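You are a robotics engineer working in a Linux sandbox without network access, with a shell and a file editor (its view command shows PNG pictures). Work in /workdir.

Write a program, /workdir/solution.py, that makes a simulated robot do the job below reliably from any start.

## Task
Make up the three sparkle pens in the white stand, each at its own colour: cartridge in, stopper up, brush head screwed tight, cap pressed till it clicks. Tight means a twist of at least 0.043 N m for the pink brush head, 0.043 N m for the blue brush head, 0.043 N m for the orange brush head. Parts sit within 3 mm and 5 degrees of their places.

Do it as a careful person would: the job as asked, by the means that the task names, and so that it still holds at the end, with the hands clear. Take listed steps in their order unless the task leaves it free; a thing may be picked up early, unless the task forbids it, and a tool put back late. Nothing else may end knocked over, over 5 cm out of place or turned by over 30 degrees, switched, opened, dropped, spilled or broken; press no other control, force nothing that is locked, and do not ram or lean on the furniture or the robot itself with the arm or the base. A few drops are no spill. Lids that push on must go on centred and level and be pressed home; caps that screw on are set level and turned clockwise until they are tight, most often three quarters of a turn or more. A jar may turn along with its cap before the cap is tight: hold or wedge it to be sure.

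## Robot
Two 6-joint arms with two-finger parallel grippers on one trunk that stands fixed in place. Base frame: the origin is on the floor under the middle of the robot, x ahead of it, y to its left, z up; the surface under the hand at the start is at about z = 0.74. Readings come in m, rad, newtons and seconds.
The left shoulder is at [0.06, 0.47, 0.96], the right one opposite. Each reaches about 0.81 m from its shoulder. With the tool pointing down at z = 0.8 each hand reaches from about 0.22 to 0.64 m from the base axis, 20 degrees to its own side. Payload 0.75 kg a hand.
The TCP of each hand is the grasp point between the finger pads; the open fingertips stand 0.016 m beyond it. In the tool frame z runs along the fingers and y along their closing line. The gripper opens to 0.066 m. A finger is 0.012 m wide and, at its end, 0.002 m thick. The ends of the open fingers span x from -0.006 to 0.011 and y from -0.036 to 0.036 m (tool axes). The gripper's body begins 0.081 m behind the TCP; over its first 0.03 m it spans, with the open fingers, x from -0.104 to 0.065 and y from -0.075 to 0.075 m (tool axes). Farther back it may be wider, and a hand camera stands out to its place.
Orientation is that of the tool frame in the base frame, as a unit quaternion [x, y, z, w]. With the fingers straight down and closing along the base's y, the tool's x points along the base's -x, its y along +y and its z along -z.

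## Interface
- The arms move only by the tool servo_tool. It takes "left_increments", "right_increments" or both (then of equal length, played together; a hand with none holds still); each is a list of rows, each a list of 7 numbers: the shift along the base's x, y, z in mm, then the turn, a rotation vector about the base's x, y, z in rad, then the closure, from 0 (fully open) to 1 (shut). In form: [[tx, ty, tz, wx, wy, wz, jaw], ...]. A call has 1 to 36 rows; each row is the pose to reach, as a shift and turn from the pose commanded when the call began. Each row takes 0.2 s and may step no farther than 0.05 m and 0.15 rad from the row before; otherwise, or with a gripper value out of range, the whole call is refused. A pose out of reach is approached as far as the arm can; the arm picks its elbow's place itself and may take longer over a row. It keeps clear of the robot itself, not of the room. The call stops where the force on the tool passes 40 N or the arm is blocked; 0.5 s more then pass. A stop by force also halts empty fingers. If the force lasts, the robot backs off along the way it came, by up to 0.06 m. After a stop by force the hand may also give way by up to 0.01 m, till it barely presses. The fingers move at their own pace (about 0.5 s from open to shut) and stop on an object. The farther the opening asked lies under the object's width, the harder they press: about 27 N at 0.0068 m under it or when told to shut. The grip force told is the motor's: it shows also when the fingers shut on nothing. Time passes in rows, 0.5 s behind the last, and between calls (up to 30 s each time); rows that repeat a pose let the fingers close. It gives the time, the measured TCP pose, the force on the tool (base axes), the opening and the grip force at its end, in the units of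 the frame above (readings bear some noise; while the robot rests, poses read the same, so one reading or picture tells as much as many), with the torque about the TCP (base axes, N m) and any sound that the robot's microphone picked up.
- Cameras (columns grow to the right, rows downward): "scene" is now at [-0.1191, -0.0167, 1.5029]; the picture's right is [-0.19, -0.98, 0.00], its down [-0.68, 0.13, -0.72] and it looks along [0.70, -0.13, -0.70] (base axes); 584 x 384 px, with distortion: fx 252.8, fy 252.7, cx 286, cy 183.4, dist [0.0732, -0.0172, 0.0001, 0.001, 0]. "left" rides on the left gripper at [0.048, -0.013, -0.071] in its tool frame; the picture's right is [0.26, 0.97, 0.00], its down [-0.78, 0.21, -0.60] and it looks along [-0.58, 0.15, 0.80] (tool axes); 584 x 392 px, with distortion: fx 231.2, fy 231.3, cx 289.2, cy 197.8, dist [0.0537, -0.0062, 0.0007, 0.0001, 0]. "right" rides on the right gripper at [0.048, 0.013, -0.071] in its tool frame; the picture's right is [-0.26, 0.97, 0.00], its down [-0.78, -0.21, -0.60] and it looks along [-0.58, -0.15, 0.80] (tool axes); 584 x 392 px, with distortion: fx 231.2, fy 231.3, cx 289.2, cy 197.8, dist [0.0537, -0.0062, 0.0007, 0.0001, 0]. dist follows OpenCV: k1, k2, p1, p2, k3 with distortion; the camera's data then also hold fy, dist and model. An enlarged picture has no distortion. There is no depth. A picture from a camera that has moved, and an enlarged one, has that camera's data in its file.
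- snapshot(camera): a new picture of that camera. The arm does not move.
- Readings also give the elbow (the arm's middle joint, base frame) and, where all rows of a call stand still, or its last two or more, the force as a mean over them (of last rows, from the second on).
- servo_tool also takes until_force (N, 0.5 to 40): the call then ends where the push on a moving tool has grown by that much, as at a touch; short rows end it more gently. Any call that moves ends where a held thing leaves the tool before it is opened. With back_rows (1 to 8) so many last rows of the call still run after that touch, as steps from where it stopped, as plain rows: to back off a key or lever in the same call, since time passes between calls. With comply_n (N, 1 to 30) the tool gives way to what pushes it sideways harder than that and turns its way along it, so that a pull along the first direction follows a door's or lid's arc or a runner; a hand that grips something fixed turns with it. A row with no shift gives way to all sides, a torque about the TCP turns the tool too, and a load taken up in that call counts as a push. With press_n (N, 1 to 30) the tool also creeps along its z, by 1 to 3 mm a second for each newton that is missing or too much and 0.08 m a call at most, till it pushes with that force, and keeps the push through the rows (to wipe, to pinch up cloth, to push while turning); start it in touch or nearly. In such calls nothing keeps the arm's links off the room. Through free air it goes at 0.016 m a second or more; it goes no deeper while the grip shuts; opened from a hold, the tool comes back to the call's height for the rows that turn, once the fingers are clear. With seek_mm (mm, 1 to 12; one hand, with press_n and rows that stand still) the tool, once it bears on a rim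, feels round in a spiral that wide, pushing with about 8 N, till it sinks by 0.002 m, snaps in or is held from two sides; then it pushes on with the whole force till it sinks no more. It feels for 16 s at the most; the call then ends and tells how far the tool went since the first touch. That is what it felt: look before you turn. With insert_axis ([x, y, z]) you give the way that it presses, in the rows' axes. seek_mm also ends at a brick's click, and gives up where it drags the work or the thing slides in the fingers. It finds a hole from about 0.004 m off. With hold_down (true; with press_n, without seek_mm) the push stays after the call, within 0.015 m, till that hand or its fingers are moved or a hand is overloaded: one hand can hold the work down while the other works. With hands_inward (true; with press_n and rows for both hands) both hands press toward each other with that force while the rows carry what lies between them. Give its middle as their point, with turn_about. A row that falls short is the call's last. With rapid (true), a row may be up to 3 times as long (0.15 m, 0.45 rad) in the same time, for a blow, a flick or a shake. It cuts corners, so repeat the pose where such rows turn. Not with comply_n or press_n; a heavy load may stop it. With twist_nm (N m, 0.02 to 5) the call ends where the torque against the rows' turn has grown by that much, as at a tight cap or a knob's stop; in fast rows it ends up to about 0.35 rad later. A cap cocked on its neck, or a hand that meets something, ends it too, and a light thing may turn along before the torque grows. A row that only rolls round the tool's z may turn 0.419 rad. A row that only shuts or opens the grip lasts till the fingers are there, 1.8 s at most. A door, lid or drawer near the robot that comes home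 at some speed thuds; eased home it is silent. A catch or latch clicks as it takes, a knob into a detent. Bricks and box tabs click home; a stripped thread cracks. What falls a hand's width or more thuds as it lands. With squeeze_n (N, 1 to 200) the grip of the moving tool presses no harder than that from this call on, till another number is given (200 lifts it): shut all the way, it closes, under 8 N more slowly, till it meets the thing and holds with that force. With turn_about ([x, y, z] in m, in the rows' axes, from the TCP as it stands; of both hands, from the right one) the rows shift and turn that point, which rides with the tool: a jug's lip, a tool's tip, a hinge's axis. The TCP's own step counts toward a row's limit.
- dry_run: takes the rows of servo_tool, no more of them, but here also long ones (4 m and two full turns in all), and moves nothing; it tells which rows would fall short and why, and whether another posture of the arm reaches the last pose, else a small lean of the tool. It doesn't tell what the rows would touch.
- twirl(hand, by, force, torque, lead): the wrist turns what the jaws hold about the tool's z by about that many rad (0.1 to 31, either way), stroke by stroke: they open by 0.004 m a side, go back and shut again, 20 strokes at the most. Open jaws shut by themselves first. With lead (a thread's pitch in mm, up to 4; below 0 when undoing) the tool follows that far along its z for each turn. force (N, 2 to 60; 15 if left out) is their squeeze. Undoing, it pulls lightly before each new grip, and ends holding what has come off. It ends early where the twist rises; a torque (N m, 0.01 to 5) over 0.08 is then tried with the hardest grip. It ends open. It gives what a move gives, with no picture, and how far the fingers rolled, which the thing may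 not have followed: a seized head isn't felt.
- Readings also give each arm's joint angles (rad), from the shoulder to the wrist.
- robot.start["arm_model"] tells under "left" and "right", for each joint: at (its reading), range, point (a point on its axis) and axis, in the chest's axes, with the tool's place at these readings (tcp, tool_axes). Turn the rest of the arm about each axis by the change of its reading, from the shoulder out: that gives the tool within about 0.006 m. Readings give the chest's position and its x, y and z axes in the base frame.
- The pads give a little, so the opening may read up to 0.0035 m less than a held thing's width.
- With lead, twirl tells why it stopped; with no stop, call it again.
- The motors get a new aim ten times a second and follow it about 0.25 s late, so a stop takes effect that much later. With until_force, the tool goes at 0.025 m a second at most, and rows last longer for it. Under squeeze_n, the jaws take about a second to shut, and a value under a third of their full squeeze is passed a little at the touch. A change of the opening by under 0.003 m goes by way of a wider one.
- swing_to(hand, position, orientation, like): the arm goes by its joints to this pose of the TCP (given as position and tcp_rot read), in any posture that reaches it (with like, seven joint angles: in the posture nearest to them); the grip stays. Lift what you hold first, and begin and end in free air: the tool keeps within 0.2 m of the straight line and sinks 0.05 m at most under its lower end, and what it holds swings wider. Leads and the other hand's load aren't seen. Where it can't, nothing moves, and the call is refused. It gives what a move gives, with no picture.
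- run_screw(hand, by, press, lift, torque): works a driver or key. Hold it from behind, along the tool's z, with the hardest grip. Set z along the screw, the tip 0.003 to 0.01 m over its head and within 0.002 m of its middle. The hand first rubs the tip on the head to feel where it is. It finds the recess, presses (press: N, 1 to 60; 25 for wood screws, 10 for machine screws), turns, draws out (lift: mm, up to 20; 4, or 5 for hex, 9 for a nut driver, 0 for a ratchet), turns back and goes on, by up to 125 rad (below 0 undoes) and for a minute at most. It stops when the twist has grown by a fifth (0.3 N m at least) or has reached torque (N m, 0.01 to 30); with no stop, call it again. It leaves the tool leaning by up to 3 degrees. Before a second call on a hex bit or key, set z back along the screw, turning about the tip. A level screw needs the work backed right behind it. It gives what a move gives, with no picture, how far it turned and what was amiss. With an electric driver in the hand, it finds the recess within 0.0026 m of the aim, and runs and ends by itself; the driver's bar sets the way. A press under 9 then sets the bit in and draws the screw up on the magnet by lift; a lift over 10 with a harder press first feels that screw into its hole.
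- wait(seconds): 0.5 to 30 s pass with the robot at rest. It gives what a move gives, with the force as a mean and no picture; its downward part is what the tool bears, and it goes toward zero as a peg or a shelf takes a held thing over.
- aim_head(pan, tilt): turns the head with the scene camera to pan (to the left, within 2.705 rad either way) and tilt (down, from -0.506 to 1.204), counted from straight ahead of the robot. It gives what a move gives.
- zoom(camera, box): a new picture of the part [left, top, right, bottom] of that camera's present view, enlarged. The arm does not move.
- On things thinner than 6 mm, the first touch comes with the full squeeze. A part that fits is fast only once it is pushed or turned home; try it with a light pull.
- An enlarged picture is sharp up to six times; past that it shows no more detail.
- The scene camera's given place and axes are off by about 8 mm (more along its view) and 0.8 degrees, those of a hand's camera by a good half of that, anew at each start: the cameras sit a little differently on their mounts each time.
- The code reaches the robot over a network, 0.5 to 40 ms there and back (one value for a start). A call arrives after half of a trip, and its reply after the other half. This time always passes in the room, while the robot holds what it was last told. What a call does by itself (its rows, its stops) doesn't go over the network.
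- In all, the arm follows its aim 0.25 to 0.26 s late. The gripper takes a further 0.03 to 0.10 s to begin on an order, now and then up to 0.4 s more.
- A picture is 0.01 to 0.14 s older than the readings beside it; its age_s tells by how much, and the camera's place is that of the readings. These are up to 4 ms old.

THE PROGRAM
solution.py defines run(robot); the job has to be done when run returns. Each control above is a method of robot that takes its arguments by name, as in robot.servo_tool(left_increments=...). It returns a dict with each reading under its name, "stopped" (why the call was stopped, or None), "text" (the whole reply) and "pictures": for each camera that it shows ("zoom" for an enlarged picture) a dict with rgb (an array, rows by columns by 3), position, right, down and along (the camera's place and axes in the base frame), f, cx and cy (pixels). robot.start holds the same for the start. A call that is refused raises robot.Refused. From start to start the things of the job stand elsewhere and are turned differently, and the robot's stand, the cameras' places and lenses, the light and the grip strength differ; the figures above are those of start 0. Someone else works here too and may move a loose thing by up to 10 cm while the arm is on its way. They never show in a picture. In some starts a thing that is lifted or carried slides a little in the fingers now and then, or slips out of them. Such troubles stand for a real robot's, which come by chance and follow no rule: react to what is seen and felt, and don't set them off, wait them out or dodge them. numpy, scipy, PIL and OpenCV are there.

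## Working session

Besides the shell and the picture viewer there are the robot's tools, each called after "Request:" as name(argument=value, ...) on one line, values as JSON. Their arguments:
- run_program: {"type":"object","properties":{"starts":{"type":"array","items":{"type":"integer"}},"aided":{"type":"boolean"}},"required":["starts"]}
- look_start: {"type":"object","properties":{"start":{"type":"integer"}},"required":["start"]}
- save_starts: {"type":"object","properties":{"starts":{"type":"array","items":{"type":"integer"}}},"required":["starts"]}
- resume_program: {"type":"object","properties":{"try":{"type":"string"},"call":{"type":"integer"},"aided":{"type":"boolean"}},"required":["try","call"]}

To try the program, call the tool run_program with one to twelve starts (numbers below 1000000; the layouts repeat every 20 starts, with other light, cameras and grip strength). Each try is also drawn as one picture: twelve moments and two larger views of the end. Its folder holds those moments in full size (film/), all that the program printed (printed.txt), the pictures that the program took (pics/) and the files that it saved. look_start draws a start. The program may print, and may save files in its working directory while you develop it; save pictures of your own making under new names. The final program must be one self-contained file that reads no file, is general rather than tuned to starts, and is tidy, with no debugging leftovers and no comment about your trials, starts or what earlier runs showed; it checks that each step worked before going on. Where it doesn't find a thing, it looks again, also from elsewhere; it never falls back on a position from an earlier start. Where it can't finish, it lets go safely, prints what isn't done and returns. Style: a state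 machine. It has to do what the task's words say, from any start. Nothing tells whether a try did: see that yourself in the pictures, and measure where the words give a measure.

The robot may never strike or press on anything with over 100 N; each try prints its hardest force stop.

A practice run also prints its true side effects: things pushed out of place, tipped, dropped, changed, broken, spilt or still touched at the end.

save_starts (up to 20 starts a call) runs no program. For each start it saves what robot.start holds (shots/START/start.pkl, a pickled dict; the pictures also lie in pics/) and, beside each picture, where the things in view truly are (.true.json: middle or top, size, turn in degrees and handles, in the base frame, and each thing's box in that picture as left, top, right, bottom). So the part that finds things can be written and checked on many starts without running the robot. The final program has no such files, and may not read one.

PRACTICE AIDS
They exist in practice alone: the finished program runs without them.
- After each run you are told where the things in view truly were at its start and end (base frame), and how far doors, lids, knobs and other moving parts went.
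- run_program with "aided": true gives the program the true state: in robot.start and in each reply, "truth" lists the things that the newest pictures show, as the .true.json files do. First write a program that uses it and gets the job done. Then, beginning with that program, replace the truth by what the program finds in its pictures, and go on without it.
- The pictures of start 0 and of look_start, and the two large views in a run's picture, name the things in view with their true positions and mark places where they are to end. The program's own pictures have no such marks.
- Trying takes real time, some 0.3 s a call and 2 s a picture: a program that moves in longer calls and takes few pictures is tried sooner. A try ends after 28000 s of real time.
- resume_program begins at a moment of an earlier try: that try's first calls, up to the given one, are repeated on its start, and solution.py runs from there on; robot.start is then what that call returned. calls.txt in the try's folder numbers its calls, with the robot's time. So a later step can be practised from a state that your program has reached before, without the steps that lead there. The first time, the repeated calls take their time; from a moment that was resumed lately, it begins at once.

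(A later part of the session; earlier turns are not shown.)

```bash
cd /workdir && cat src/e_job.py
```

```text
# ---------------------------------------------------------------- the job

class Handling(NamedTuple):
    """How a kind of part is gripped and put in. The last four are heights of its foot."""
    height: float           # of the grip above the part's foot
    point: np.ndarray       # where that lies in the tool's frame
    opening: float
    squeeze: float
    entry: float            # where it meets the rim of its place
    caught: float           # where it is surely in
    release: float          # where it is let go
    seat: float             # where it rests then


def handling(height, point, opening, squeeze, *levels):
    return Handling(height * MM, np.array(point) * MM, opening * MM, squeeze, *(BOARD_Z + np.array(levels) * MM))


HANDLING = {
    "barrel": handling(66, (4.5, 0, 5), 34, 25, 30, 24, 8, 6),
    "cartridge": handling(77.5, (5, 0, 9), 24, 14, 96, 86, 29, 20.5),
    "head": handling(14, (5, 0, 9), 34, 18, 96, 97.5, 91, 93),
    "cap": handling(26, (5, 0, 7), 32, 27, 136, 118, 111, 108),
}
HOVER = 25 * MM                     # a held part is measured this far above its place
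TIGHT_Z = BOARD_Z + 88 * MM         # the foot of a head that is screwed home
TIGHT_TORQUE = 0.043
THREAD = 900                        # degrees from the thread's start to its end
ATTEMPTS = 6


class Plan(NamedTuple):
    merit: float
    arm: Arm
    grasp: np.ndarray
    point: np.ndarray       # of the grip, in the tool's frame
    goal: np.ndarray        # the part's pose where it is let go
    aside: bool             # the goal is only a better place to take it from


def standoff(tool):
    """The pose from which the open fingers go round a part, and to which they leave it."""
    return shifted(tool, 25 * MM * UP - 35 * MM * tool[:3, 2])


def at_height(frame, z):
    return shifted(frame, (z - frame[2, 3]) * UP)


def around(frame, low, high, radius):
    """The corners of a box round a stretch of a part's axis."""
    return apply(frame, list(product((-radius, radius), (-radius, radius), (low, high))))


class Job:
    """The state machine: each state is a method that returns the next state."""

    def __init__(self, robot):
        self.robot = robot
        self.arms = [Arm(robot, "left"), Arm(robot, "right")]
        self.board = self.stand = self.scene_fix = None
        self.sockets, self.loose, self.mounted = {}, {}, {}
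        self.fixtures = np.zeros((0, 4))
        self.steps, self.done, self.failures = [], set(), {}
        self.part = self.plan = self.taken_from = None
        self.examined, self.misses, self.fastened = 0, 0, False

    def run(self):
        state, mishaps = self.clear_view, 0
        while state and mishaps < 40:
            try:
                state = state()
            except (Trouble, self.robot.Refused) as trouble:
                print(f"{' '.join(self.part or ['setting up'])}: {trouble}")
                self.failures[self.part] = self.failures.get(self.part, 0) + 1
                state, mishaps = self.recover, mishaps + 1
        missing = [f"{colour} {kind}" for colour, kind in product(TINTS, SHAPES) if (colour, kind) not in self.done]
        print("Not done: " + ", ".join(missing) if missing else "All three pens are made up.")

    # what is known of the room

    @property
    def shape(self):
        return SHAPES[self.part[1]]

    @property
    def handling(self):
        return HANDLING[self.part[1]]

    def other(self, arm):
        return self.arms[arm is self.arms[0]]

    def surroundings(self, hands=(), ignore=(), hand_balls=HAND_BALLS):
        """The fixtures, the stand, the parts but for those to ignore, and hands at the given poses."""
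        top = apply(self.stand, lattice(STAND_HALF - 2 * MM, 8 * MM)).reshape(-1, 3) - 3 * MM * UP
        balls = [self.fixtures, np.c_[top, np.full(len(top), 3 * MM)]]
        balls += [SHAPES[part[1]].balls(frame) for part, frame in {**self.loose, **self.mounted}.items()
                  if part not in ignore]
        balls += [np.c_[apply(tool, hand_balls[:, :3]), hand_balls[:, 3]] for tool in hands]
        return Surroundings(self.board, np.concatenate(balls))

    def pen(self):
        return [part for part in self.mounted if part[0] == self.part[0]]

    def place(self):
        """The point over which the present part goes in."""
        colour, kind = self.part
        if kind == "barrel":
            return apply(self.stand, self.sockets[colour])
        if kind == "cap":
            return apply(self.mounted[colour, "head"], 25 * MM * UP)
        return apply(self.mounted[colour, "barrel"], SHAPES["barrel"].length * UP)

    def spot(self, view, colour, kinds, centre, half):
        """The loose parts of one colour in a picture; its label and its other known parts are passed over."""
        label = np.array(list(product((-30, -11), (-19, 19), (2, -20)))) * MM + self.sockets[colour]
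        known = [apply(self.stand, label)]
        known += [around(frame, 0, SHAPES[part[1]].length + 2 * MM, SHAPES[part[1]].radius + 1 * MM)
                  for part, frame in {**self.loose, **self.mounted}.items() if part[0] == colour and part[1] not in kinds]
        return find_parts(view, self.board, colour, kinds, known, centre, half)

    def refine(self, views, frame, spin=0.15):
        """The present part's pose, from pictures that show it at rest near frame."""
        lying, barrel = is_lying(frame), self.part[1] == "barrel"
        rise = 1.5 if lying or frame[2, 3] > BOARD_Z + 2 * MM else 0.2
        spread = doubt(np.array([2.5, 2.5, rise]) * MM, 0.03 if lying else 0.012, spin if lying or barrel else 1e-4)
        return fit_outline(views, self.shape.shown(self.part[0], frame), frame, spread)

    def view_of(self, arm, frame, margin):
        return arm.look(self.board, around(frame, -margin, self.shape.length + margin, self.shape.radius + margin))

    # moving about

    def go(self, arm, target):
        if np.abs(gap(target, arm.tool)).max() > 0.012:
            arm.travel(self.surroundings([self.other(arm).tool]).route(arm, target))

    def parked(self, arm):
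        return tool_pose(np.array([0.30, arm.sign * 0.56, 1.08]), arm.sign * 10, 0)

    def park(self, *arms):
        for arm in arms:
            self.go(arm, self.parked(arm))

    def reach_round(self, arm, grasp, point):
        """From the stand-off, bring the open fingers round a part."""
        above = at_height(grasp, arm.tool[2, 3] - 15 * MM)
        arm.travel([above])
        arm.settle(above, point, within=1.2 * MM, height=4 * MM, tries=6)
        arm.lower(grasp, point, step=10 * MM)
        if arm.miss(grasp, point)[2] < -4 * MM:
            raise Trouble("the fingers met something")
        arm.settle(grasp, point, within=0.7 * MM, height=1 * MM, tries=6)

    def let_go(self, arm):
        arm.carried = None
        arm.set_jaws(self.handling.opening)
        arm.travel([shifted(arm.tool, 20 * MM * UP), standoff(arm.tool)], pace=12 * MM)

    def watch(self, worker, tools, point):
        """Bring the other hand's camera to where it sees the point from across the worker's."""
        arm, ignore = self.other(worker), self.pen() + [self.part]
        room, sight = self.surroundings(tools), self.surroundings(tools[:1], ignore, HAND_BALLS[2:])
        along = heading_of(point - apply(tools[0], worker.mount[:3, 3]))
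        options = []
        for heading, elevation, distance in product(range(-180, 180, 15), (30, 42), (0.19, 0.23, 0.28, 0.34)):
            tool, across = camera_on(arm, point, heading, elevation, distance), abs(np.sin(np.radians(heading - along)))
            if across > 0.4 and sight.in_sight(apply(tool, arm.mount[:3, 3]), point):
                merit = room.merit(arm, [tool], OPENING, enough=50 * MM)
                stays = np.abs(gap(tool, arm.tool)).max() < 0.06
                options.append((merit + 12 * across - 30 * distance + elevation / 12 + 3 * stays, tool, stays))
        best = best_of(options)
        if best is None:
            self.park(arm)
            return [worker]
        if not best[2]:
            self.go(arm, best[1])
        if arm.jaw:
            arm.set_jaws(OPENING)
        return [worker, arm]

    # planning

    def grasps(self, frame):
        """The tool's poses that grip the present part with level jaws, each with the grip's place in the tool."""
        how = self.handling
        centre = apply(frame, how.height * UP)
        if is_lying(frame):
            top = heading_of(frame[:3, 2])
            for heading, tilt in product((top, top + 180), range(-40, 51, 5)):
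                lean, room = np.radians(abs(tilt)), self.shape.radius - 1 * MM
                depth = min(17 * MM - how.point[2], (room - 5 * MM * np.sin(lean)) / np.cos(lean))
                point = np.array([how.point[0], 0, 17 * MM - depth])
                yield tool_pose(centre, heading, tilt, point), point
        else:
            step = 60 if self.part[1] == "barrel" else 15
            for heading, tilt in product(heading_of(frame[:3, 0]) + np.arange(0, 360, step), range(15, 51, 5)):
                yield tool_pose(centre, heading, tilt, how.point), how.point

    def picks(self, frame):
        """(merit, arm, grasp, point) for every way to pick the present part up, the best first."""
        room, options = self.surroundings(ignore=[self.part]), []
        for arm, (grasp, point) in product(self.arms, list(self.grasps(frame))):
            tools = [grasp, standoff(grasp), shifted(grasp, 35 * MM * UP)]
            options.append((room.merit(arm, tools, self.handling.opening), arm, grasp, point))
        return sorted((option for option in options if np.isfinite(option[0])), key=lambda option: -option[0])

    def plan_direct(self, frame):
        """The best way to take the present part from frame to its place in one grip."""
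        how, room = self.handling, self.surroundings(ignore=self.pen() + [self.part])
        spins = heading_of(self.stand[:3, 0]) + np.arange(0, 360, 60 if self.part[1] == "barrel" else 15)
        plans, tried = [], set()
        for merit, arm, grasp, point in self.picks(frame):
            held = inverse(grasp) @ frame
            lean = np.degrees(np.arctan2(-held[0, 2], -held[2, 2]))
            if (arm.side, round(lean / 5)) in tried or abs(lean) > 96:
                continue
            tried.add((arm.side, round(lean / 5)))
            for spin in spins:
                goal = at_height(upright(self.place(), spin), how.release)
                last = goal @ inverse(held)
                tools = [last, standoff(last), at_height(goal, how.entry + HOVER + 8 * MM) @ inverse(held)]
                total = merit + room.merit(arm, tools, how.opening) - abs(lean - 28) / 12
                plans.append(Plan(total, arm, grasp, point, goal, False))
        return best_of(plans)

    def free_poses(self, arm, frame, held):
        """Poses on open board at which the arm can put the part down as it lay, the best first."""
        room, middle = self.surroundings(ignore=[self.part]), apply(frame, self.shape.middle)
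        places = apply(self.board, lattice(BOARD_HALF - 50 * MM, 30 * MM)).reshape(-1, 3)
        space = np.minimum(cdist(places[:, :2], room.balls[:, :2]).min(1), places[:, 0] - DECK_EDGE - 40 * MM)
        liking = np.minimum(space, 70 * MM) - 0.1 * np.linalg.norm(places - [0.36, arm.sign * 0.12, BOARD_Z], axis=1)
        rise = self.shape.radius if is_lying(frame) else self.shape.middle[2]
        options = []
        for place, spin in product(places[np.argsort(-liking)[:8]], np.radians(range(0, 360, 30))):
            goal = shifted(turned_about(frame, UP * spin, middle), place + rise * UP - middle)
            tool = goal @ inverse(held)
            options.append((room.merit(arm, [tool, standoff(tool)], self.handling.opening), goal))
        return sorted((option for option in options if np.isfinite(option[0])), key=lambda option: -option[0])

    def plan_aside(self, frame):
        """A way to move the present part to where it can be taken from in one grip."""
        picks = sorted(self.picks(frame), key=lambda pick: -pick[0] - 6 * abs(pick[2][2, 2]))
        for merit, arm, grasp, point in picks[:3]:
            plans = []
            for _, goal in self.free_poses(arm, frame, inverse(grasp) @ frame)[:24]:
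                onward = self.plan_direct(goal)
                if onward:
                    plans.append(Plan(onward.merit, arm, grasp, point, goal, True))
            if plans:
                return best_of(plans)
        return None

    def plan_strokes(self, centre):
        """The arm, and its tool's poses through the longest clear clockwise stroke about the head."""
        how, room, options = self.handling, self.surroundings(ignore=self.pen()), []
        for arm, tilt in product(self.arms, range(15, 51, 5)):
            tools = [tool_pose(centre, heading, tilt, how.point) for heading in range(180, -180, -10)]
            merits = [room.merit(arm, [tool], how.opening) for tool in tools]
            for first, count in product(range(36), range(4, 11)):
                chosen = np.arange(first, first + count) % 36
                merit = min(merits[k] for k in chosen) + 12 * np.log(count - 1) - abs(tilt - 28) / 12
                options.append((merit, arm, [tools[k] for k in chosen]))
        for merit, arm, tools in sorted(options, key=lambda option: -option[0]):
            if np.isfinite(merit + room.merit(arm, [standoff(tools[0]), standoff(tools[-1])], how.opening)):
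                return arm, tools
        raise Trouble("neither hand can turn it")

    # states: setting up

    def clear_view(self):
        for arm in self.arms:
            arm.set_jaws(OPENING)
            arm.travel([at_height(arm.tool, 1.05), self.parked(arm)])
        return self.find_board

    def find_board(self):
        """Find the board, and by its grid how the scene camera truly points."""
        ahead = np.array([0.42, 0.0, BOARD_Z])
        for pan, tilt in ((0, 0.85), (0.3, 0.85), (-0.3, 0.85), (0, 1.0), (0, 0.7)):
            self.robot.aim_head(pan=pan, tilt=tilt)
            wide = View(self.robot.snapshot(camera="scene")["pictures"]["scene"])
            wide.balance(upright(ahead))
            board, contrast = find_rectangle(wide, -wide.paint("wood"), ahead, BOARD_HALF, 4 * MM, range(-10, 11))
            view = panorama(self.robot, wide, board)
            fit = fit_grid(view, board, True) if contrast > 0.2 else None
            if fit:
                view.frame = fit[0]
                view.balance(board)
                heading = heading_of(board[:3, 0])
                seen = find_rectangle(view, -view.paint("wood"), board[:3, 3], BOARD_HALF, 4 * MM, [heading])[0]
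                cells = np.round(apply(inverse(board), seen[:3, 3]) / GRID) * GRID
                shift = (view.told[:3, 3] - view.eye) * [1, 1, 0]
                self.board = upright(apply(board, cells) + shift, heading)
                self.scene_fix = shifted(view.frame, shift) @ inverse(view.told)
< truncated lines 298-371 >
...s, place by place."""
        colour, kind = self.part
        kinds = [other for other in SHAPES if (colour, other) not in self.mounted]
        last = self.loose.pop(self.part, self.stand if self.taken_from is None else self.taken_from)[:3, 3]
        places = apply(self.board, [(x, y, 0) for x in (-0.08, 0.11) for y in np.linspace(-0.36, 0.36, 6)])
        for place in sorted(places, key=lambda place: np.linalg.norm(place - last)):
            room = self.surroundings()
            best = best_of((room.merit(arm, [tool], OPENING, enough=40 * MM) + 4 * abs(tool[0, 1]), arm, tool)
                           for arm, heading in product(self.arms, range(-180, 180, 20))
                           for tool in [camera_on(arm, place, heading, 55, 0.27)])
            if best:
                _, arm, tool = best
                self.park(self.other(arm))
                self.go(arm, tool)
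                arm.set_jaws(OPENING)
                view = arm.look(self.board, around(upright(place), 0, 0.05, 0.1))
                found = self.spot(view, colour, kinds, place, 0.11)
                if kind in found:
                    self.loose[self.part] = found[kind]
                    return self.examine
        raise Trouble("it is not to be found")

    def examine(self):
        """See from two sides how the part stands or lies, and how it is turned."""
        frame, (colour, kind) = self.loose[self.part], self.part
        self.examined += 1
        if self.examined > 4:
            raise Trouble("it does not stay where it is seen")
        middle, room, options = apply(frame, self.shape.middle), self.surroundings(), []
        end_on = kind == "cap" and is_lying(frame)
        headings = heading_of(frame[:3, 2]) + np.array([0, 180]) if end_on else range(0, 360, 20)
        sight = self.surroundings(ignore=[self.part])
        for arm, heading, elevation, distance in product(self.arms, headings, (35, 48), (0.17, 0.21, 0.26)):
            tools = [camera_on(arm, middle, heading + side, elevation, distance) for side in (-15, 15)]
            clear = sum(sight.in_sight(apply(tool, arm.mount[:3, 3]), middle + 8 * MM * UP) for tool in tools)
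            options.append((room.merit(arm, tools, OPENING, enough=30 * MM) + 4 * clear - 40 * distance, arm, tools))
        best = best_of(options)
        if best is None:
            return self.choose_grasp
        _, arm, tools = best
        self.park(self.other(arm))
        arm.set_jaws(OPENING)
        views = []
        for tool in tools:
            self.go(arm, tool)
            views.append(self.view_of(arm, frame, 18 * MM))
        guesses = [frame] + [guess for view in views for guess in self.spot(view, colour, [kind], middle, 0.05).values()]
        if kind == "barrel":
            guesses = [guess @ upright(np.zeros(3), spin) for guess in guesses for spin in (0, 20, 40)]
        fit = max((self.refine(views, guess) for guess in guesses), key=lambda fit: fit.support)
        if fit.share < 0.3:
            raise Trouble("it is not where it was seen")
        self.loose[self.part] = frame = fit.frame
        if kind == "cap" and is_lying(frame):
            top_is_near = frame[:3, 2] @ (views[0].eye + views[1].eye - 2 * middle) > 0
            if not end_on or abs(frame[:3, 2] @ unit((views[0].eye + views[1].eye - 2 * middle) * [1, 1, 0])) < 0.8:
                return self.examine
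            if end_is_closed(views, apply(frame, self.shape.length * top_is_near * UP), frame[:3, 2]) != top_is_near:
                self.loose[self.part] = turned_about(frame, np.pi * UP, apply(frame, self.shape.middle))
        return self.choose_grasp

    # states: bringing it to its place

    def choose_grasp(self):
        frame = self.loose[self.part]
        self.plan = self.plan_direct(frame) or self.plan_aside(frame)
        if self.plan is None:
            raise Trouble("neither hand can take it")
        return self.approach

    def approach(self):
        """Stand off the part, and see that it is still there."""
        arm, frame = self.plan.arm, self.loose[self.part]
        self.park(self.other(arm))
        arm.set_jaws(self.handling.opening, squeeze_n=self.handling.squeeze)
        self.go(arm, standoff(self.plan.grasp))
        arm.send([np.zeros(6)])
        fit = self.refine([self.view_of(arm, frame, 12 * MM)], frame, spin=0.02)
        shift = apply(fit.frame, self.handling.height * UP) - apply(frame, self.handling.height * UP)
        if fit.share < 0.35 or np.linalg.norm(shift) > 6 * MM:
            return self.examine
        self.plan = self.plan._replace(grasp=shifted(self.plan.grasp, shift))
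        self.loose[self.part] = shifted(frame, shift)
        return self.pick

    def pick(self):
        arm, grasp = self.plan.arm, self.plan.grasp
        self.reach_round(arm, grasp, self.plan.point)
        arm.set_jaws(0)
        if not 1.3 * self.shape.radius < arm.width < 2 * self.shape.radius + 2 * MM:
            raise Trouble("the fingers did not close on it")
        self.taken_from, self.misses = self.loose.pop(self.part), 0
        arm.carried = Carried(self.shape, inverse(grasp) @ self.taken_from)
        foot = arm.carried.held[:3, 3]
        for _ in range(4):
            arm.nudge(np.r_[arm.miss(grasp, foot)[:2], 9 * MM], foot)
        return self.put_aside if self.plan.aside else self.align

    def put_down(self, arm, goal):
        tool, grip = goal @ inverse(arm.carried.held), self.plan.point
        self.go(arm, shifted(tool, 25 * MM * UP))
        arm.settle(shifted(tool, 15 * MM * UP), grip, within=2 * MM, height=4 * MM, tries=4)
        arm.lower(shifted(tool, -1 * MM * UP), grip, step=4 * MM, give=5 * MM)
        self.loose[self.part] = goal
        self.let_go(arm)

    def put_aside(self):
        self.put_down(self.plan.arm, self.plan.goal)
        return self.examine

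    def holding_at(self, z):
        """The tool's pose that holds the part plumb over its place, with its foot at that height."""
        heading = heading_of(self.plan.goal[:3, 0])
        if self.part[1] == "barrel":
            heading -= (heading - heading_of(self.stand[:3, 0]) + 30) % 60 - 30
        return at_height(upright(self.place(), heading), z) @ inverse(self.plan.arm.carried.held)

    def measure_place(self, views):
        colour, kind = self.part
        slack = np.array([2, 2, 0.2]) * MM
        if kind == "barrel":
            empty = [("dim", SOCKET + socket) for other, socket in self.sockets.items() if (other, kind) not in self.mounted]
            fit = fit_outline(views, empty, self.stand, doubt(slack, 1e-4, 0.02))
        else:
            base = (colour, "head" if kind == "cap" else "barrel")
            frame = self.mounted[base]
            fit = fit_outline(views, SHAPES[base[1]].painted(colour, STAND_Z - frame[2, 3]), frame, doubt(slack, 0.012))
        if fit.share < 0.25:
            raise Trouble("its place is not to be made out")
        if kind == "barrel":
            self.stand = fit.frame
        else:
            self.mounted[base] = fit.frame

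    def measure_hold(self, arm, views):
        """Find how the part sits in the fingers: it may have slid along their pads and swung between them."""
        frame, (x, y, z), none = arm.tool @ arm.carried.held, arm.tool[:3, :3].T, np.zeros(3)
        spin = 0.12 if self.part[1] == "barrel" else 1e-4
        for wider in (1, 2.5):
            spread = np.c_[np.r_[x * 3 * MM * wider, none], np.r_[z * 3 * MM * wider, none], np.r_[y * 1 * MM, none],
                           np.r_[none, y * 0.05 * wider], np.r_[none, np.cross(y, UP) * 0.015], np.r_[none, UP * spin]]
            fit = fit_outline(views, self.shape.painted(self.part[0]), frame, spread, self.handling.height * UP)
            if fit.share > 0.33:
                arm.carried = Carried(self.shape, inverse(arm.tool) @ fit.frame)
                return np.linalg.norm(fit.frame[:3, 3] - frame[:3, 3])
        raise Trouble("it is not to be made out in the fingers")

    def align(self):
        """Hold the part over its place, and measure both with two cameras."""
        arm, how = self.plan.arm, self.handling
        for _ in range(3):
            hover, last = self.holding_at(how.entry + HOVER), self.holding_at(how.release)
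            if not np.isfinite(self.surroundings(ignore=self.pen()).merit(arm, [hover, last], how.opening)):
                raise Trouble("it sits in the fingers so that it can't be put in")
            self.go(arm, shifted(hover, 6 * MM * UP))
            entry = np.r_[self.place()[:2], how.entry]
            cameras = self.watch(arm, [hover, last, standoff(last)], entry + 10 * MM * UP)
            arm.settle(hover, arm.carried.held[:3, 3], within=1.5 * MM, height=3 * MM, tries=6)
            top = HOVER + min(self.shape.length, 60 * MM)
            views = [camera.look(self.board, around(upright(entry), -52 * MM, top, 14 * MM)) for camera in cameras]
            self.measure_place(views)
            if self.measure_hold(arm, views) < 4 * MM:
                break
        return self.insert

    def insert(self):
        arm, how, kind = self.plan.arm, self.handling, self.part[1]
        foot, rim = arm.carried.held[:3, 3], how.entry - 12 * MM * (kind == "cap")
        arm.settle(self.holding_at(how.entry + 18 * MM), foot, within=0.8 * MM, height=5 * MM, tries=6)
        arm.lower(self.holding_at(rim + 4 * MM), foot, step=5 * MM)
        arm.settle(self.holding_at(rim + 3 * MM), foot, within=0.45 * MM)
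        arm.lower(self.holding_at(min(how.caught, rim) - 4 * MM), foot, step=2 * MM, steer=0.5, give=6 * MM)
        if apply(arm.tool, foot)[2] > how.caught:
            self.misses += 1
            arm.travel([self.holding_at(how.entry + HOVER)], pace=8 * MM)
            if self.misses > 3:
                raise Trouble("it does not go in")
            return self.align
        if kind != "head":
            arm.lower(self.holding_at(how.release), foot, step=7 * MM, steer=0.4, give=10 * MM)
        if kind == "cap":
            return self.press
        self.mounted[self.part] = at_height(arm.tool @ arm.carried.held, how.seat)
        self.let_go(arm)
        return self.inspect

    def press(self):
        """Push the cap down, a newton or so at a time, till it clicks."""
        arm, how = self.plan.arm, self.handling
        seated, foot, clicked, pushed = self.holding_at(how.seat), arm.carried.held[:3, 3], False, 0
        while not clicked and pushed < 75 * MM and arm.miss(seated, foot)[2] < 7 * MM:
            before = arm.tool[2, 3]
            reply = arm.send([np.r_[0.5 * arm.miss(seated, foot)[:2], -3 * MM, 0, 0, 0]])
            clicked = any(sound in reply["text"] for sound in ("snap", "click"))
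            pushed += 3 * MM - (before - arm.tool[2, 3])
        for _ in range(int(pushed / (4 * MM))):
            if arm.miss(seated, foot)[2] < -1.5 * MM:
                break
            arm.send([np.r_[0.5 * arm.miss(seated, foot)[:2], 4 * MM, 0, 0, 0]])
        self.mounted[self.part] = at_height(arm.tool @ arm.carried.held, how.seat)
        self.fastened = clicked
        self.let_go(arm)
        return self.inspect

    def screw(self):
        """Turn the head stroke by stroke till the fingers slip on it, at well over the torque that is asked."""
        how = self.handling
        centre = np.r_[self.place()[:2], TIGHT_Z + 16 * MM]
        arm, tools = self.plan_strokes(centre)
        self.park(self.other(arm))
        arm.set_jaws(how.opening, squeeze_n=how.squeeze)
        self.go(arm, standoff(tools[0]))
        self.reach_round(arm, tools[0], how.point)
        torques, turned = [], 0
        while True:
            arm.set_jaws(0)
            if abs(arm.width - 17.5 * MM) > 2.5 * MM:
                raise Trouble("the fingers did not close on it")
            arm.travel(tools[1:])
            torques.append(arm.send([np.zeros(6)] * 3)[arm.side + "_torque"][2])
            turned += 10 * (len(tools) - 1)
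            arm.set_jaws(how.opening)
            held_back = len(torques) > 4 and min(torques[-2:]) - np.median(torques[:-2]) > TIGHT_TORQUE
            if held_back or turned > 1.6 * THREAD:
                break
            arm.travel(tools[-2::-1])
            arm.settle(tools[0], how.point, within=0.8 * MM, tries=5)
        self.mounted[self.part] = at_height(self.mounted[self.part], TIGHT_Z)
        self.plan, self.fastened = self.plan._replace(arm=arm), True
        self.let_go(arm)
        return self.inspect

    def inspect(self):
        """See with both cameras whether the part sits where it belongs."""
        arm, (colour, kind), frame = self.plan.arm, self.part, self.mounted[self.part]
        frame = upright(np.r_[self.place()[:2], frame[2, 3]], heading_of(frame[:3, 0]))
        sunk = max(0, self.handling.entry - frame[2, 3]) * self.shape.long
        points = around(frame, sunk - 8 * MM, self.shape.length + 14 * MM, 14 * MM)
        views = [camera.look(self.board, points) for camera in self.watch(arm, [arm.tool], points.mean(0))]
        pieces = [piece for piece in self.shape.painted(colour, sunk) if np.ptp(piece[1][:, 2]) > 0]
        fit = fit_outline(views, pieces, frame, doubt(np.array([1.5, 1.5, 3]) * MM, 0.03, 0.03 * (kind == "barrel") + 1e-4),
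                          (sunk + self.shape.length) / 2 * UP)
        high = fit.frame[2, 3] - frame[2, 3]
        fastened, self.fastened = self.fastened, False
        if fit.share < 0.25:
            del self.mounted[self.part]
            raise Trouble("it is not in its place")
        self.mounted[self.part] = fit.frame
        if kind == "head" and not fastened and high < 2 * MM:
            return self.screw
        if high < (1.2 if fastened else 2.5) * MM and fastened == (kind in ("head", "cap")):
            self.done.add(self.part)
            print(f"{colour} {kind}: in place")
            return self.survey
        self.failures[self.part] = self.failures.get(self.part, 0) + 1
        if self.failures[self.part] >= ATTEMPTS:
            return self.survey
        if kind == "head" and fastened:
            return self.screw
        self.loose[self.part] = self.mounted.pop(self.part)
        return self.choose_grasp

    def recover(self):
        """Put down what is held, let go of what is not, and start over with a fresh look."""
        if not self.steps:
            return self.clear_view if self.failures[None] < 3 else None
        for arm in self.arms:
            if arm.carried:
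                carried, arm.carried = arm.carried, None
                arm.travel([shifted(arm.tool, 20 * MM * UP)], pace=8 * MM)
                options = self.free_poses(arm, self.taken_from, carried.held)
                if options and arm.width > self.shape.radius:
                    arm.carried = carried
                    self.put_down(arm, options[0][1])
            if arm.tool[2, 3] < 0.92 or arm.width < 20 * MM:
                self.let_go(arm)
        return self.survey


def run(robot):
    Job(robot).run()
```

```bash
cd /workdir && sed -n 295,375p src/e_job.py
```

```text
                shift = (view.told[:3, 3] - view.eye) * [1, 1, 0]
                self.board = upright(apply(board, cells) + shift, heading)
                self.scene_fix = shifted(view.frame, shift) @ inverse(view.told)
                view.frame = self.scene_fix @ view.told
                if self.take_stock(view):
                    return self.calibrate
        raise Trouble("the board with the stand is not to be seen")

    def take_stock(self, view):
        """Note where the stand, the fixtures and the loose parts are. False where the stand does not show."""
        centre = self.board[:3, 3]
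        stand, contrast = find_rectangle(view, -view.paint("dim"), centre + (STAND_Z - BOARD_Z) * UP, STAND_HALF, 2 * MM,
                                         heading_of(self.board[:3, 0]) + np.arange(-45, 46, 3))
        stand = max((stand, turned_about(stand, np.pi * UP, stand[:3, 3])), key=lambda s: label_colours(view, s).sum())
        labels = label_colours(view, stand)
        if contrast < 0.2 or labels.max(0).min() < 0.4 or len(set(labels.argmax(0))) < 3:
            return False
        if self.stand is None or np.linalg.norm(stand[:3, 3] - self.stand[:3, 3]) > 6 * MM:
            self.mounted = {part: stand @ inverse(self.stand) @ frame for part, frame in self.mounted.items()}
            self.stand, self.sockets = stand, dict(zip(TINTS, SOCKETS[labels.argmax(0)]))
        self.fixtures, self.loose = find_fixtures(view, self.board), {}
        for colour in TINTS:
            kinds = [kind for kind in SHAPES if (colour, kind) not in self.mounted]
            for kind, frame in self.spot(view, colour, kinds, centre, BOARD_HALF + [0.06, 0.1]).items():
                self.loose[colour, kind] = frame
        return True

    def calibrate(self):
        """Learn from a few views of the grid how each hand truly lies; the labels tell one cell from the next."""
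        labels = [(colour, apply(self.stand, socket + LABEL)) for colour, socket in self.sockets.items()]
        cells = lattice([2 * GRID] * 2, GRID).reshape(-1, 3) @ self.board[:3, :3].T
        for arm in self.arms:
            for x, y, z, heading, tilt in ((-120, 100, 170, -40, 5), (-80, 140, 170, -85, 5), (-130, 200, 150, 5, 15),
                                           (-80, 80, 140, -55, 40), (-130, 100, 150, -20, 30)):
                point = self.stand[:3, 3] + np.array([x, arm.sign * y, z]) * MM
                arm.travel([tool_pose(point, arm.sign * heading, tilt)])
                arm.send([np.zeros(6)])
                view = arm.glance(self.board)
                fit = fit_grid(view, self.board, True)
                if fit:
                    view.frame = fit[0]
                    shown = [sum((view.at(colour, label - cell) > 0.6).mean() for colour, label in labels) for cell in cells]
                    if max(shown) > 1.4:
                        arm.calibrate(arm.q, shifted(fit[0], cells[np.argmax(shown)]), fit[1])
            if len(arm.sightings) < 3:
                raise Trouble(f"the {arm.side} hand's camera does not make out the grid")
            self.park(arm)
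        for kind in SHAPES:
            source = np.mean([frame[:3, 3] for part, frame in self.loose.items() if part[1] == kind] or [UP], axis=0)
            distance = {colour: np.linalg.norm(apply(self.stand, s) - source) for colour, s in self.sockets.items()}
            self.steps += [(colour, kind) for colour in sorted(TINTS, key=distance.get, reverse=True)]
        return self.survey

    # states: finding a part

    def survey(self):
        """With the hands out of the way, choose the next part and look the board over."""
        self.park(*self.arms)
        before = dict(zip(list(SHAPES)[1:], SHAPES))
        left = [(colour, kind) for colour, kind in self.steps
                if (colour, kind) not in self.done and self.failures.get((colour, kind), 0) < ATTEMPTS
                and (kind not in before or (colour, before[kind]) in self.done)]
        if not left:
            return None
        self.part, self.examined = left[0], 0
        if self.part in self.mounted:
            return self.inspect
        view = panorama(self.robot, View(self.robot.snapshot(camera="scene")["pictures"]["scene"]), self.board)
        view.frame = self.scene_fix @ view.told
        view.balance(self.board)
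        self.take_stock(view)
        if self.part not in self.loose or self.failures.get(self.part, 0) % 3 == 2:
            return self.search
        return self.examine if self.part[1] == "barrel" or is_lying(self.loose[self.part]) else self.choose_grasp

    def search(self):
        """Look for the part with the hands' cameras, place by place."""
        colour, kind = self.part
        kinds = [other for other in SHAPES if (colour, other) not in self.mounted]
        last = self.loose.pop(self.part, self.stand if self.taken_from is None else self.taken_from)[:3, 3]
        places = apply(self.board, [(x, y, 0) for x in (-0.08, 0.11) for y in np.linspace(-0.36, 0.36, 6)])
```

```bash
cd /workdir && cat src/c_sight.py
```

```text
# ---------------------------------------------------------------- the parts and how to see them

RACK_HEIGHT = 20 * MM


class Shape:
    """A part as a stack of convex pieces on its z axis, each (paint, sides, [(height, radius), ...]) in mm."""

    def __init__(self, *pieces):
        self.pieces = []
        for paint, sides, rings in pieces:
            angles = np.arange(sides) * 2 * np.pi / sides
            points = [(r * np.cos(a), r * np.sin(a), z) for z, r in rings for a in angles]
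            self.pieces.append((paint, np.array(points) * MM))
        heights, radii = np.array([ring for _, _, rings in pieces for ring in rings]).T * MM
        self.length, self.radius = heights.max(), radii.max()
        self.long = self.length > 3 * RACK_HEIGHT
        self.middle = self.pieces[0][1][:, 2].max() / 2 * UP
        steps = np.linspace(2 * MM, self.length - 2 * MM, int(self.length / (7 * MM)) + 2)
        self.spine = np.c_[steps[:, None] * UP, np.interp(steps, heights, radii)]

    def painted(self, colour, sunk=0.0):
        """The pieces in that colour, but for what is sunk in a hole."""
        return [(paint or colour, np.maximum(points, [-1, -1, sunk])) for paint, points in self.pieces]

    def shown(self, colour, frame):
        """The pieces of the loose part that can be seen: a long part stands in a rack."""
        return self.painted(colour, RACK_HEIGHT * (self.long and not is_lying(frame)))

    def balls(self, frame):
        return np.c_[apply(frame, self.spine[:, :3]), self.spine[:, 3]]


SHAPES = {
    "barrel": Shape((None, 6, [(0, 8.6), (15, 9.8), (82, 9.8)]), ("black", 16, [(82, 6.2), (90, 6.2)])),
    "cartridge": Shape((None, 16, [(0, 4), (72, 4)]), ("white", 16, [(72, 4), (82, 4)])),
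    "head": Shape((None, 24, [(0, 9.25), (20, 9.1)]), ("black", 16, [(20, 5.15), (28, 5.15), (33, 3.2)]),
                  ("white", 12, [(33, 3), (38, 2.5), (48, 0.3)])),
    "cap": Shape((None, 24, [(0, 8.4), (34.5, 8), (36, 6.8)])),
}
STAND_Z = BOARD_Z + 30 * MM
STAND_HALF = np.array([26, 78]) * MM
SOCKETS = np.array([[0, 50, 0], [0, 0, 0], [0, -50, 0]]) * MM      # in the stand's frame, on its top
SOCKET = Shape(("dim", 6, [(0, 10.05)])).pieces[0][1]
LABEL = lattice([4 * MM, 10 * MM], 4 * MM).reshape(-1, 3) - [20 * MM, 0, 0]


def outlines(view, pieces, frame):
    """Each piece's paint, and the corners of its outline in space and in the picture; the farthest piece first."""
    result = []
    for paint, points in pieces:
        points = apply(frame, points)
        pixels = view.project(points)
        corners = cv2.convexHull(pixels.astype(np.float32), returnPoints=False)[:, 0]
        result.append((np.linalg.norm(points.mean(0) - view.eye), paint, points[corners], pixels[corners]))
    return [piece[1:] for piece in sorted(result, key=lambda piece: -piece[0])]


def edge_evidence(view, pieces, frame, offsets, width):
    """Spots on the outlines that the camera sees, their normals, and how well an edge shows at each offset from them."""
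    drawn, result = outlines(view, pieces, frame), []
    apart = offsets[:, None] - offsets
    inner = np.exp(-np.abs(apart) / width) * (apart < 0) + 1e-6 * np.eye(len(offsets))
    outer = inner.T / inner.T.sum(0)
    for k, (paint, corners, _) in enumerate(drawn):
        if paint == "black":
            continue
        sides = np.roll(corners, -1, 0) - corners
        lengths = np.linalg.norm(np.cross(sides, unit(corners - view.eye)), axis=1)
        ends = np.cumsum(lengths)
        along = np.arange(0.4 * MM, ends[-1], 0.8 * MM)
        index = np.searchsorted(ends, along)
        spots = corners[index] + sides[index] * (1 - (ends[index] - along) / lengths[index])[:, None]
        normals = unit(np.cross(sides[index], spots - view.eye))
        profile = view.at(paint, spots[:, None] + offsets[:, None] * normals[:, None])
        profile = gaussian_filter1d(profile, 1.5, axis=0, mode="wrap")
        within = profile @ (inner / inner.sum(0))
        strength = np.maximum(within - profile @ outer, 0) * ramp(within, 0.39, 0.51)
        pixels = view.project(spots)
        seen = view.inside(pixels, 6)
        for _, _, cover in drawn[k + 1:]:
            way, to = np.roll(cover, -1, 0) - cover, pixels[:, None] - cover
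            seen &= (way[:, 0] * to[..., 1] < way[:, 1] * to[..., 0]).any(1)
        result.append((spots[seen], normals[seen], strength[seen]))
    return result


def doubt(slack, lean, spin=1e-4):
    """How far a pose may be off: along the base's axes, about the level ones and about the plumb one."""
    return np.diag(np.r_[np.ones(3) * slack, lean, lean, spin])


class Fit(NamedTuple):
    frame: np.ndarray
    share: float            # of the outline in view that lies on an edge
    support: float          # the length of that much outline


def fit_outline(views, pieces, frame, spread, pivot=None):
    """The pose near frame that lays the pieces' outlines on the pictures' edges.

    The columns of spread are the shifts and turns about pivot, a point of the part, by which the pose may be off.
    """
    pivot = pieces[0][1].mean(0) if pivot is None else pivot
    grain = max(np.linalg.norm(frame[:3, 3] - view.eye) / view.f for view in views)
    dice, start, best, scope = np.random.default_rng(0), frame, np.zeros(spread.shape[1]), 1.0
    centre = apply(frame, pivot)
    arms = apply(frame, np.concatenate([points for _, points in pieces])) - centre
    sway = np.linalg.norm(spread[:3].T + np.cross(spread[3:].T, arms[:, None]), axis=2).max()
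    for stage, reach in enumerate([2.5 * sway + 2 * MM, 0.6 * sway + 2 * MM, 2 * MM, 2 * MM, 2 * MM]):
        offsets, width = np.linspace(-1, 1, 81) * max(reach, 5 * grain), max(reach / 12, 0.4 * MM, grain)
        found = [part for view in views for part in edge_evidence(view, pieces, frame, offsets, width)]
        spots, normals, strength = map(np.concatenate, zip(*found))
        if len(spots) < 20:
            return Fit(frame, 0.0, 0.0)
        slope = np.c_[normals, np.cross(spots - centre, normals)] @ spread
        step = np.zeros_like(best)
        if stage < 2:
            votes, cloud = np.tanh(strength / 0.25)[::2], scope * np.eye(len(best))
            for _ in range(5):
                trials = step + dice.normal(size=(1200, len(best))) @ cloud
                index = np.clip(40.5 + trials @ slope[::2].T / (offsets[1] - offsets[0]), 0, 80).astype(int)
                merit = votes[np.arange(len(votes)), index].sum(1) - 0.5 * ((best + trials) ** 2).sum(1)
                elite = trials[np.argsort(-merit)[:25]]
                step = elite[:5].mean(0)
                cloud = (elite - step)[:len(best) * 3] / np.sqrt(len(best) * 3)
                cloud = np.linalg.cholesky(cloud.T @ cloud + 1e-4 * np.eye(len(best))).T
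            scope = 0.3
        else:
            peak = (strength * np.exp(-0.5 * (offsets / (0.6 * offsets[-1])) ** 2)).argmax(1)
            height = strength[np.arange(len(peak)), peak]
            crest = np.maximum(strength - 0.7 * height[:, None], 0) * (np.abs(offsets - offsets[peak, None]) < 2 * width)
            error, scale = crest @ offsets / (crest.sum(1) + 1e-9), max(0.5 * MM, 0.8 * grain)
            for _ in range(4):
                fits = ramp(height, 0.05, 0.2) / (1 + ((error - slope @ step) / scale) ** 2) ** 2
                weighted = slope.T * fits / (2 * scale) ** 2
                step = np.linalg.solve(weighted @ slope + np.eye(len(best)), weighted @ error - best)
        best = best + step
        change = spread @ best
        centre = apply(start, pivot) + change[:3]
        frame = turned_about(shifted(start, change[:3]), change[3:], centre)
    return Fit(frame, fits.mean(), fits.sum() * 0.8 * MM)


def find_rectangle(view, image, centre, half, pitch, headings):
    """The level frame near centre of the rectangle within which the image stands out most, and by how much."""
    points, band, best = lattice(half + 0.2, pitch), 4 * pitch, (-np.inf, None)
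    for heading in headings:
        world = apply(upright(centre, heading), points)
        flat = sample(image, view.project(world))
        sizes = [2 * np.round((half[::-1] + grown) / pitch - 0.5).astype(int) + 1 for grown in (-band, 0, band)]
        inner, whole, outer = [cv2.boxFilter(flat, -1, tuple(map(int, size)), normalize=False) for size in sizes]
        areas = np.diff([size.prod() for size in sizes])
        score = (whole - inner) / areas[0] - (outer - whole) / areas[1]
        if score.max() > best[0]:
            best = score.max(), upright(world.reshape(-1, 3)[score.argmax()], heading)
    return best[1], best[0]


def label_colours(view, stand):
    """For each socket, how much its label shows of each colour."""
    return np.array([[(view.at(colour, apply(stand, socket + LABEL)) > 0.6).mean() for colour in TINTS]
                     for socket in SOCKETS])


def floor_under(board, points):
    on_board = (np.abs(apply(inverse(board), points)[..., :2]) < BOARD_HALF).all(-1)
    return np.where(on_board, BOARD_Z, TABLE_Z)


def is_lying(frame):
    return frame[2, 2] < 0.7


def resting(view, board, shape, pixel, heading=None):
    """The part at rest with its middle at that pixel: upright, or lying with its top toward heading."""
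    rise = shape.middle[2] + shape.long * RACK_HEIGHT / 2 if heading is None else shape.radius
    floor = floor_under(board, view.on_level(pixel, BOARD_Z + rise)[0])
    middle = view.on_level(pixel, floor + rise)[0]
    if heading is None:
        return upright(middle - UP * rise)
    rotation = turn(UP * np.radians(heading)) @ turn([0, np.pi / 2, 0])
    return pose(rotation, middle - rotation @ shape.middle)


def fill(image, outline, value):
    cv2.fillConvexPoly(image, np.round(outline * 8).astype(np.int32), value, shift=3)


def match_part(view, evidence, pieces, frame, search):
    """Slide a part's sketch over the picture: the pixels it explains at best, their share of it, and its shift."""
    drawn = outlines(view, pieces, frame)
    corners = np.concatenate([outline for _, _, outline in drawn])
    low, high = np.floor(corners.min(0)).astype(int), np.ceil(corners.max(0)).astype(int) + 1
    canvas = np.zeros((high - low)[::-1], np.uint8)
    for k, (_, _, outline) in enumerate(drawn):
        fill(canvas, outline - low, k + 1)
    window = np.stack(np.meshgrid(*[np.arange(a - search, b + search) for a, b in zip(low, high)]), -1)
    shown = view.inside(window, 0)
    gain = sum(cv2.matchTemplate(sample(evidence[paint], window) * shown, np.float32(canvas == k + 1), cv2.TM_CCORR)
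               for k, (paint, _, _) in enumerate(drawn))
    row, column = np.unravel_index(gain.argmax(), gain.shape)
    return gain.max(), gain.max() / max(1, np.count_nonzero(canvas)), np.array([column, row]) - search


def find_parts(view, board, colour, kinds, known, centre, half):
    """The poses, by kind, of this colour's loose parts that the picture shows standing or lying round centre.

    known lists the point clouds of other things of that colour.
    """
    grain = np.linalg.norm(centre - view.eye) / view.f
    size = 2 * int(1.3 * MM / grain) + 1
    tint = cv2.morphologyEx(ramp(view.paint(colour), 0.44, 0.58), cv2.MORPH_CLOSE, np.ones((size, size)))
    for points in known:
        fill(tint, cv2.convexHull(view.project(points).astype(np.float32))[:, 0], 0.2)
    white = cv2.morphologyEx(view.paint("white"), cv2.MORPH_TOPHAT, np.ones((int(14 * MM / grain),) * 2))
    evidence = {colour: 1.7 * tint - 0.7, "white": 2 * white - 0.6, "black": view.paint("black") - 0.3}
    blobs = cv2.connectedComponents(np.uint8(tint > 0.5))[1]
    guesses = []
    for blob in np.nonzero(np.bincount(blobs.ravel()) * grain ** 2 > 40 * MM ** 2)[0][1:]:
        pixels = np.argwhere(blobs == blob)[:, ::-1].astype(float)
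        spots = view.on_level(pixels, BOARD_Z + 8 * MM)
        if (np.abs(spots.mean(0) - centre)[:2] > half).any():
            continue
        main = heading_of(np.linalg.eigh(np.cov(spots.T))[1][:, -1])
        for kind in kinds:
            shape = SHAPES[kind]
            search = int(max(shape.length / 4 / grain, np.ptp(pixels, axis=0).max() / 3))
            for heading in [None, *(main + np.arange(0, 360, 180 if shape.long else 30))]:
                frame = resting(view, board, shape, pixels.mean(0), heading)
                gain, share, shift = match_part(view, evidence, shape.shown(colour, frame), frame, search)
                frame = resting(view, board, shape, pixels.mean(0) + shift, heading)
                guesses.append((gain * (1.12 if heading is None else 1), share, kind, frame))
    found = {}
    for _, _, kind, frame in sorted((g for g in guesses if g[1] > 0.25), key=lambda guess: -guess[0]):
        pieces = SHAPES[kind].shown(colour, frame)
        if kind not in found and match_part(view, evidence, pieces, frame, 1)[1] > 0.25:
            found[kind] = frame
            for _, _, outline in outlines(view, pieces, frame):
                fill(evidence[colour], outline, -0.7)
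    return found


def end_is_closed(views, centre, axis):
    """Whether two pictures show one flat pattern across a glittery tube's end, and not its inside."""
    across = unit(np.cross(axis, UP))
    frame = pose(np.c_[across, np.cross(axis, across), axis], centre)
    first, second = [sample(view.rgb.mean(2).astype(np.float32), view.project(apply(frame, lattice([h, h], 0.2 * MM))))
                     for view, h in zip(views, (4.4 * MM, 5.6 * MM))]
    first, second = [image - cv2.GaussianBlur(image, (0, 0), 6) for image in (first, second)]
    return cv2.matchTemplate(second, first, cv2.TM_CCOEFF_NORMED).max() > 0.55


def panorama(robot, wide, board):
    """One sharp picture of the board and its margin, pieced together from enlarged ones."""
    limit = np.array(wide.rgb.shape[1::-1])
    corners = wide.project(apply(board, lattice(BOARD_HALF + 0.11, 25 * MM))).reshape(-1, 2)
    low, high = np.maximum(corners.min(0), 0), np.minimum(corners.max(0), limit)
    times, tile = 5.3, limit / 5.3
    cx, cy = (wide.matrix[:2, 2] - low) * times
    right, down, along, position = wide.told[:3].T
    whole = View(dict(rgb=np.zeros((*((high - low) * times).astype(int)[::-1], 3), np.uint8), position=position,
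                      right=right, down=down, along=along, f=wide.f * times, cx=cx, cy=cy))
    counts = np.ceil((high - low - 6) / (tile - 6)).astype(int)
    for left, top in product(*[np.linspace(a, b, n) for a, b, n in zip(low, high - tile, counts)]):
        box = [int(value) for value in (left, top, left + tile[0], top + tile[1])]
        part = View(robot.zoom(camera="scene", box=box)["pictures"]["zoom"])
        warp = whole.matrix @ whole.told[:3, :3].T @ part.told[:3, :3] @ np.linalg.inv(part.matrix)
        cv2.warpPerspective(part.rgb, warp, whole.rgb.shape[1::-1], whole.rgb, borderMode=cv2.BORDER_TRANSPARENT)
    return whole


def find_fixtures(view, board):
    """Balls (x, y, z, radius) that stand for the racks and pegs on the board, its rim, and the leaflet behind it."""
    pitch = 3 * MM
    points = apply(board, lattice(BOARD_HALF - [22 * MM, 16 * MM], pitch))
    balls = []
    for height, least, most in ((7 * MM, 30, 260), (RACK_HEIGHT, 1200, 12000)):
        wood = cv2.morphologyEx(np.uint8(view.at("wood", points + UP * height) > 0.5), cv2.MORPH_OPEN, np.ones((2, 2)))
        blobs = cv2.connectedComponents(wood)[1]
        area = np.bincount(blobs.ravel())[blobs] * (pitch / MM) ** 2
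        chosen = (blobs > 0) & (area > least) & (area < most)
        if height == RACK_HEIGHT:
            chosen = cv2.morphologyEx(np.uint8(chosen), cv2.MORPH_CLOSE, np.ones((9, 9))) > 0
            chosen[1::2] = chosen[:, 1::2] = False
        balls.append(points[chosen] + UP * (height - 2 * MM))
    face = apply(board, lattice(BOARD_HALF - 2 * MM, 6 * MM)) - UP * 2 * MM
    balls += [face[0], face[-1], face[:, 0], face[:, -1]]
    behind = apply(board, lattice([0.07, 0.42], pitch) + [BOARD_HALF[0] + 0.07, 0, TABLE_Z - BOARD_Z])
    paper = cv2.morphologyEx(np.uint8(view.at("white", behind) > 0.5), cv2.MORPH_OPEN, np.ones((3, 9)))
    columns = np.nonzero(paper.any(0))[0][::5]
    foot = behind[paper.argmax(0)[columns], columns] - board[:3, 0] * 5 * MM
    balls += [foot + rise * (UP + 0.3 * board[:3, 0]) for rise in np.arange(0, 0.28, 0.015)]
    balls = np.concatenate(balls)
    return np.c_[balls, np.full(len(balls), 2 * MM)]
```

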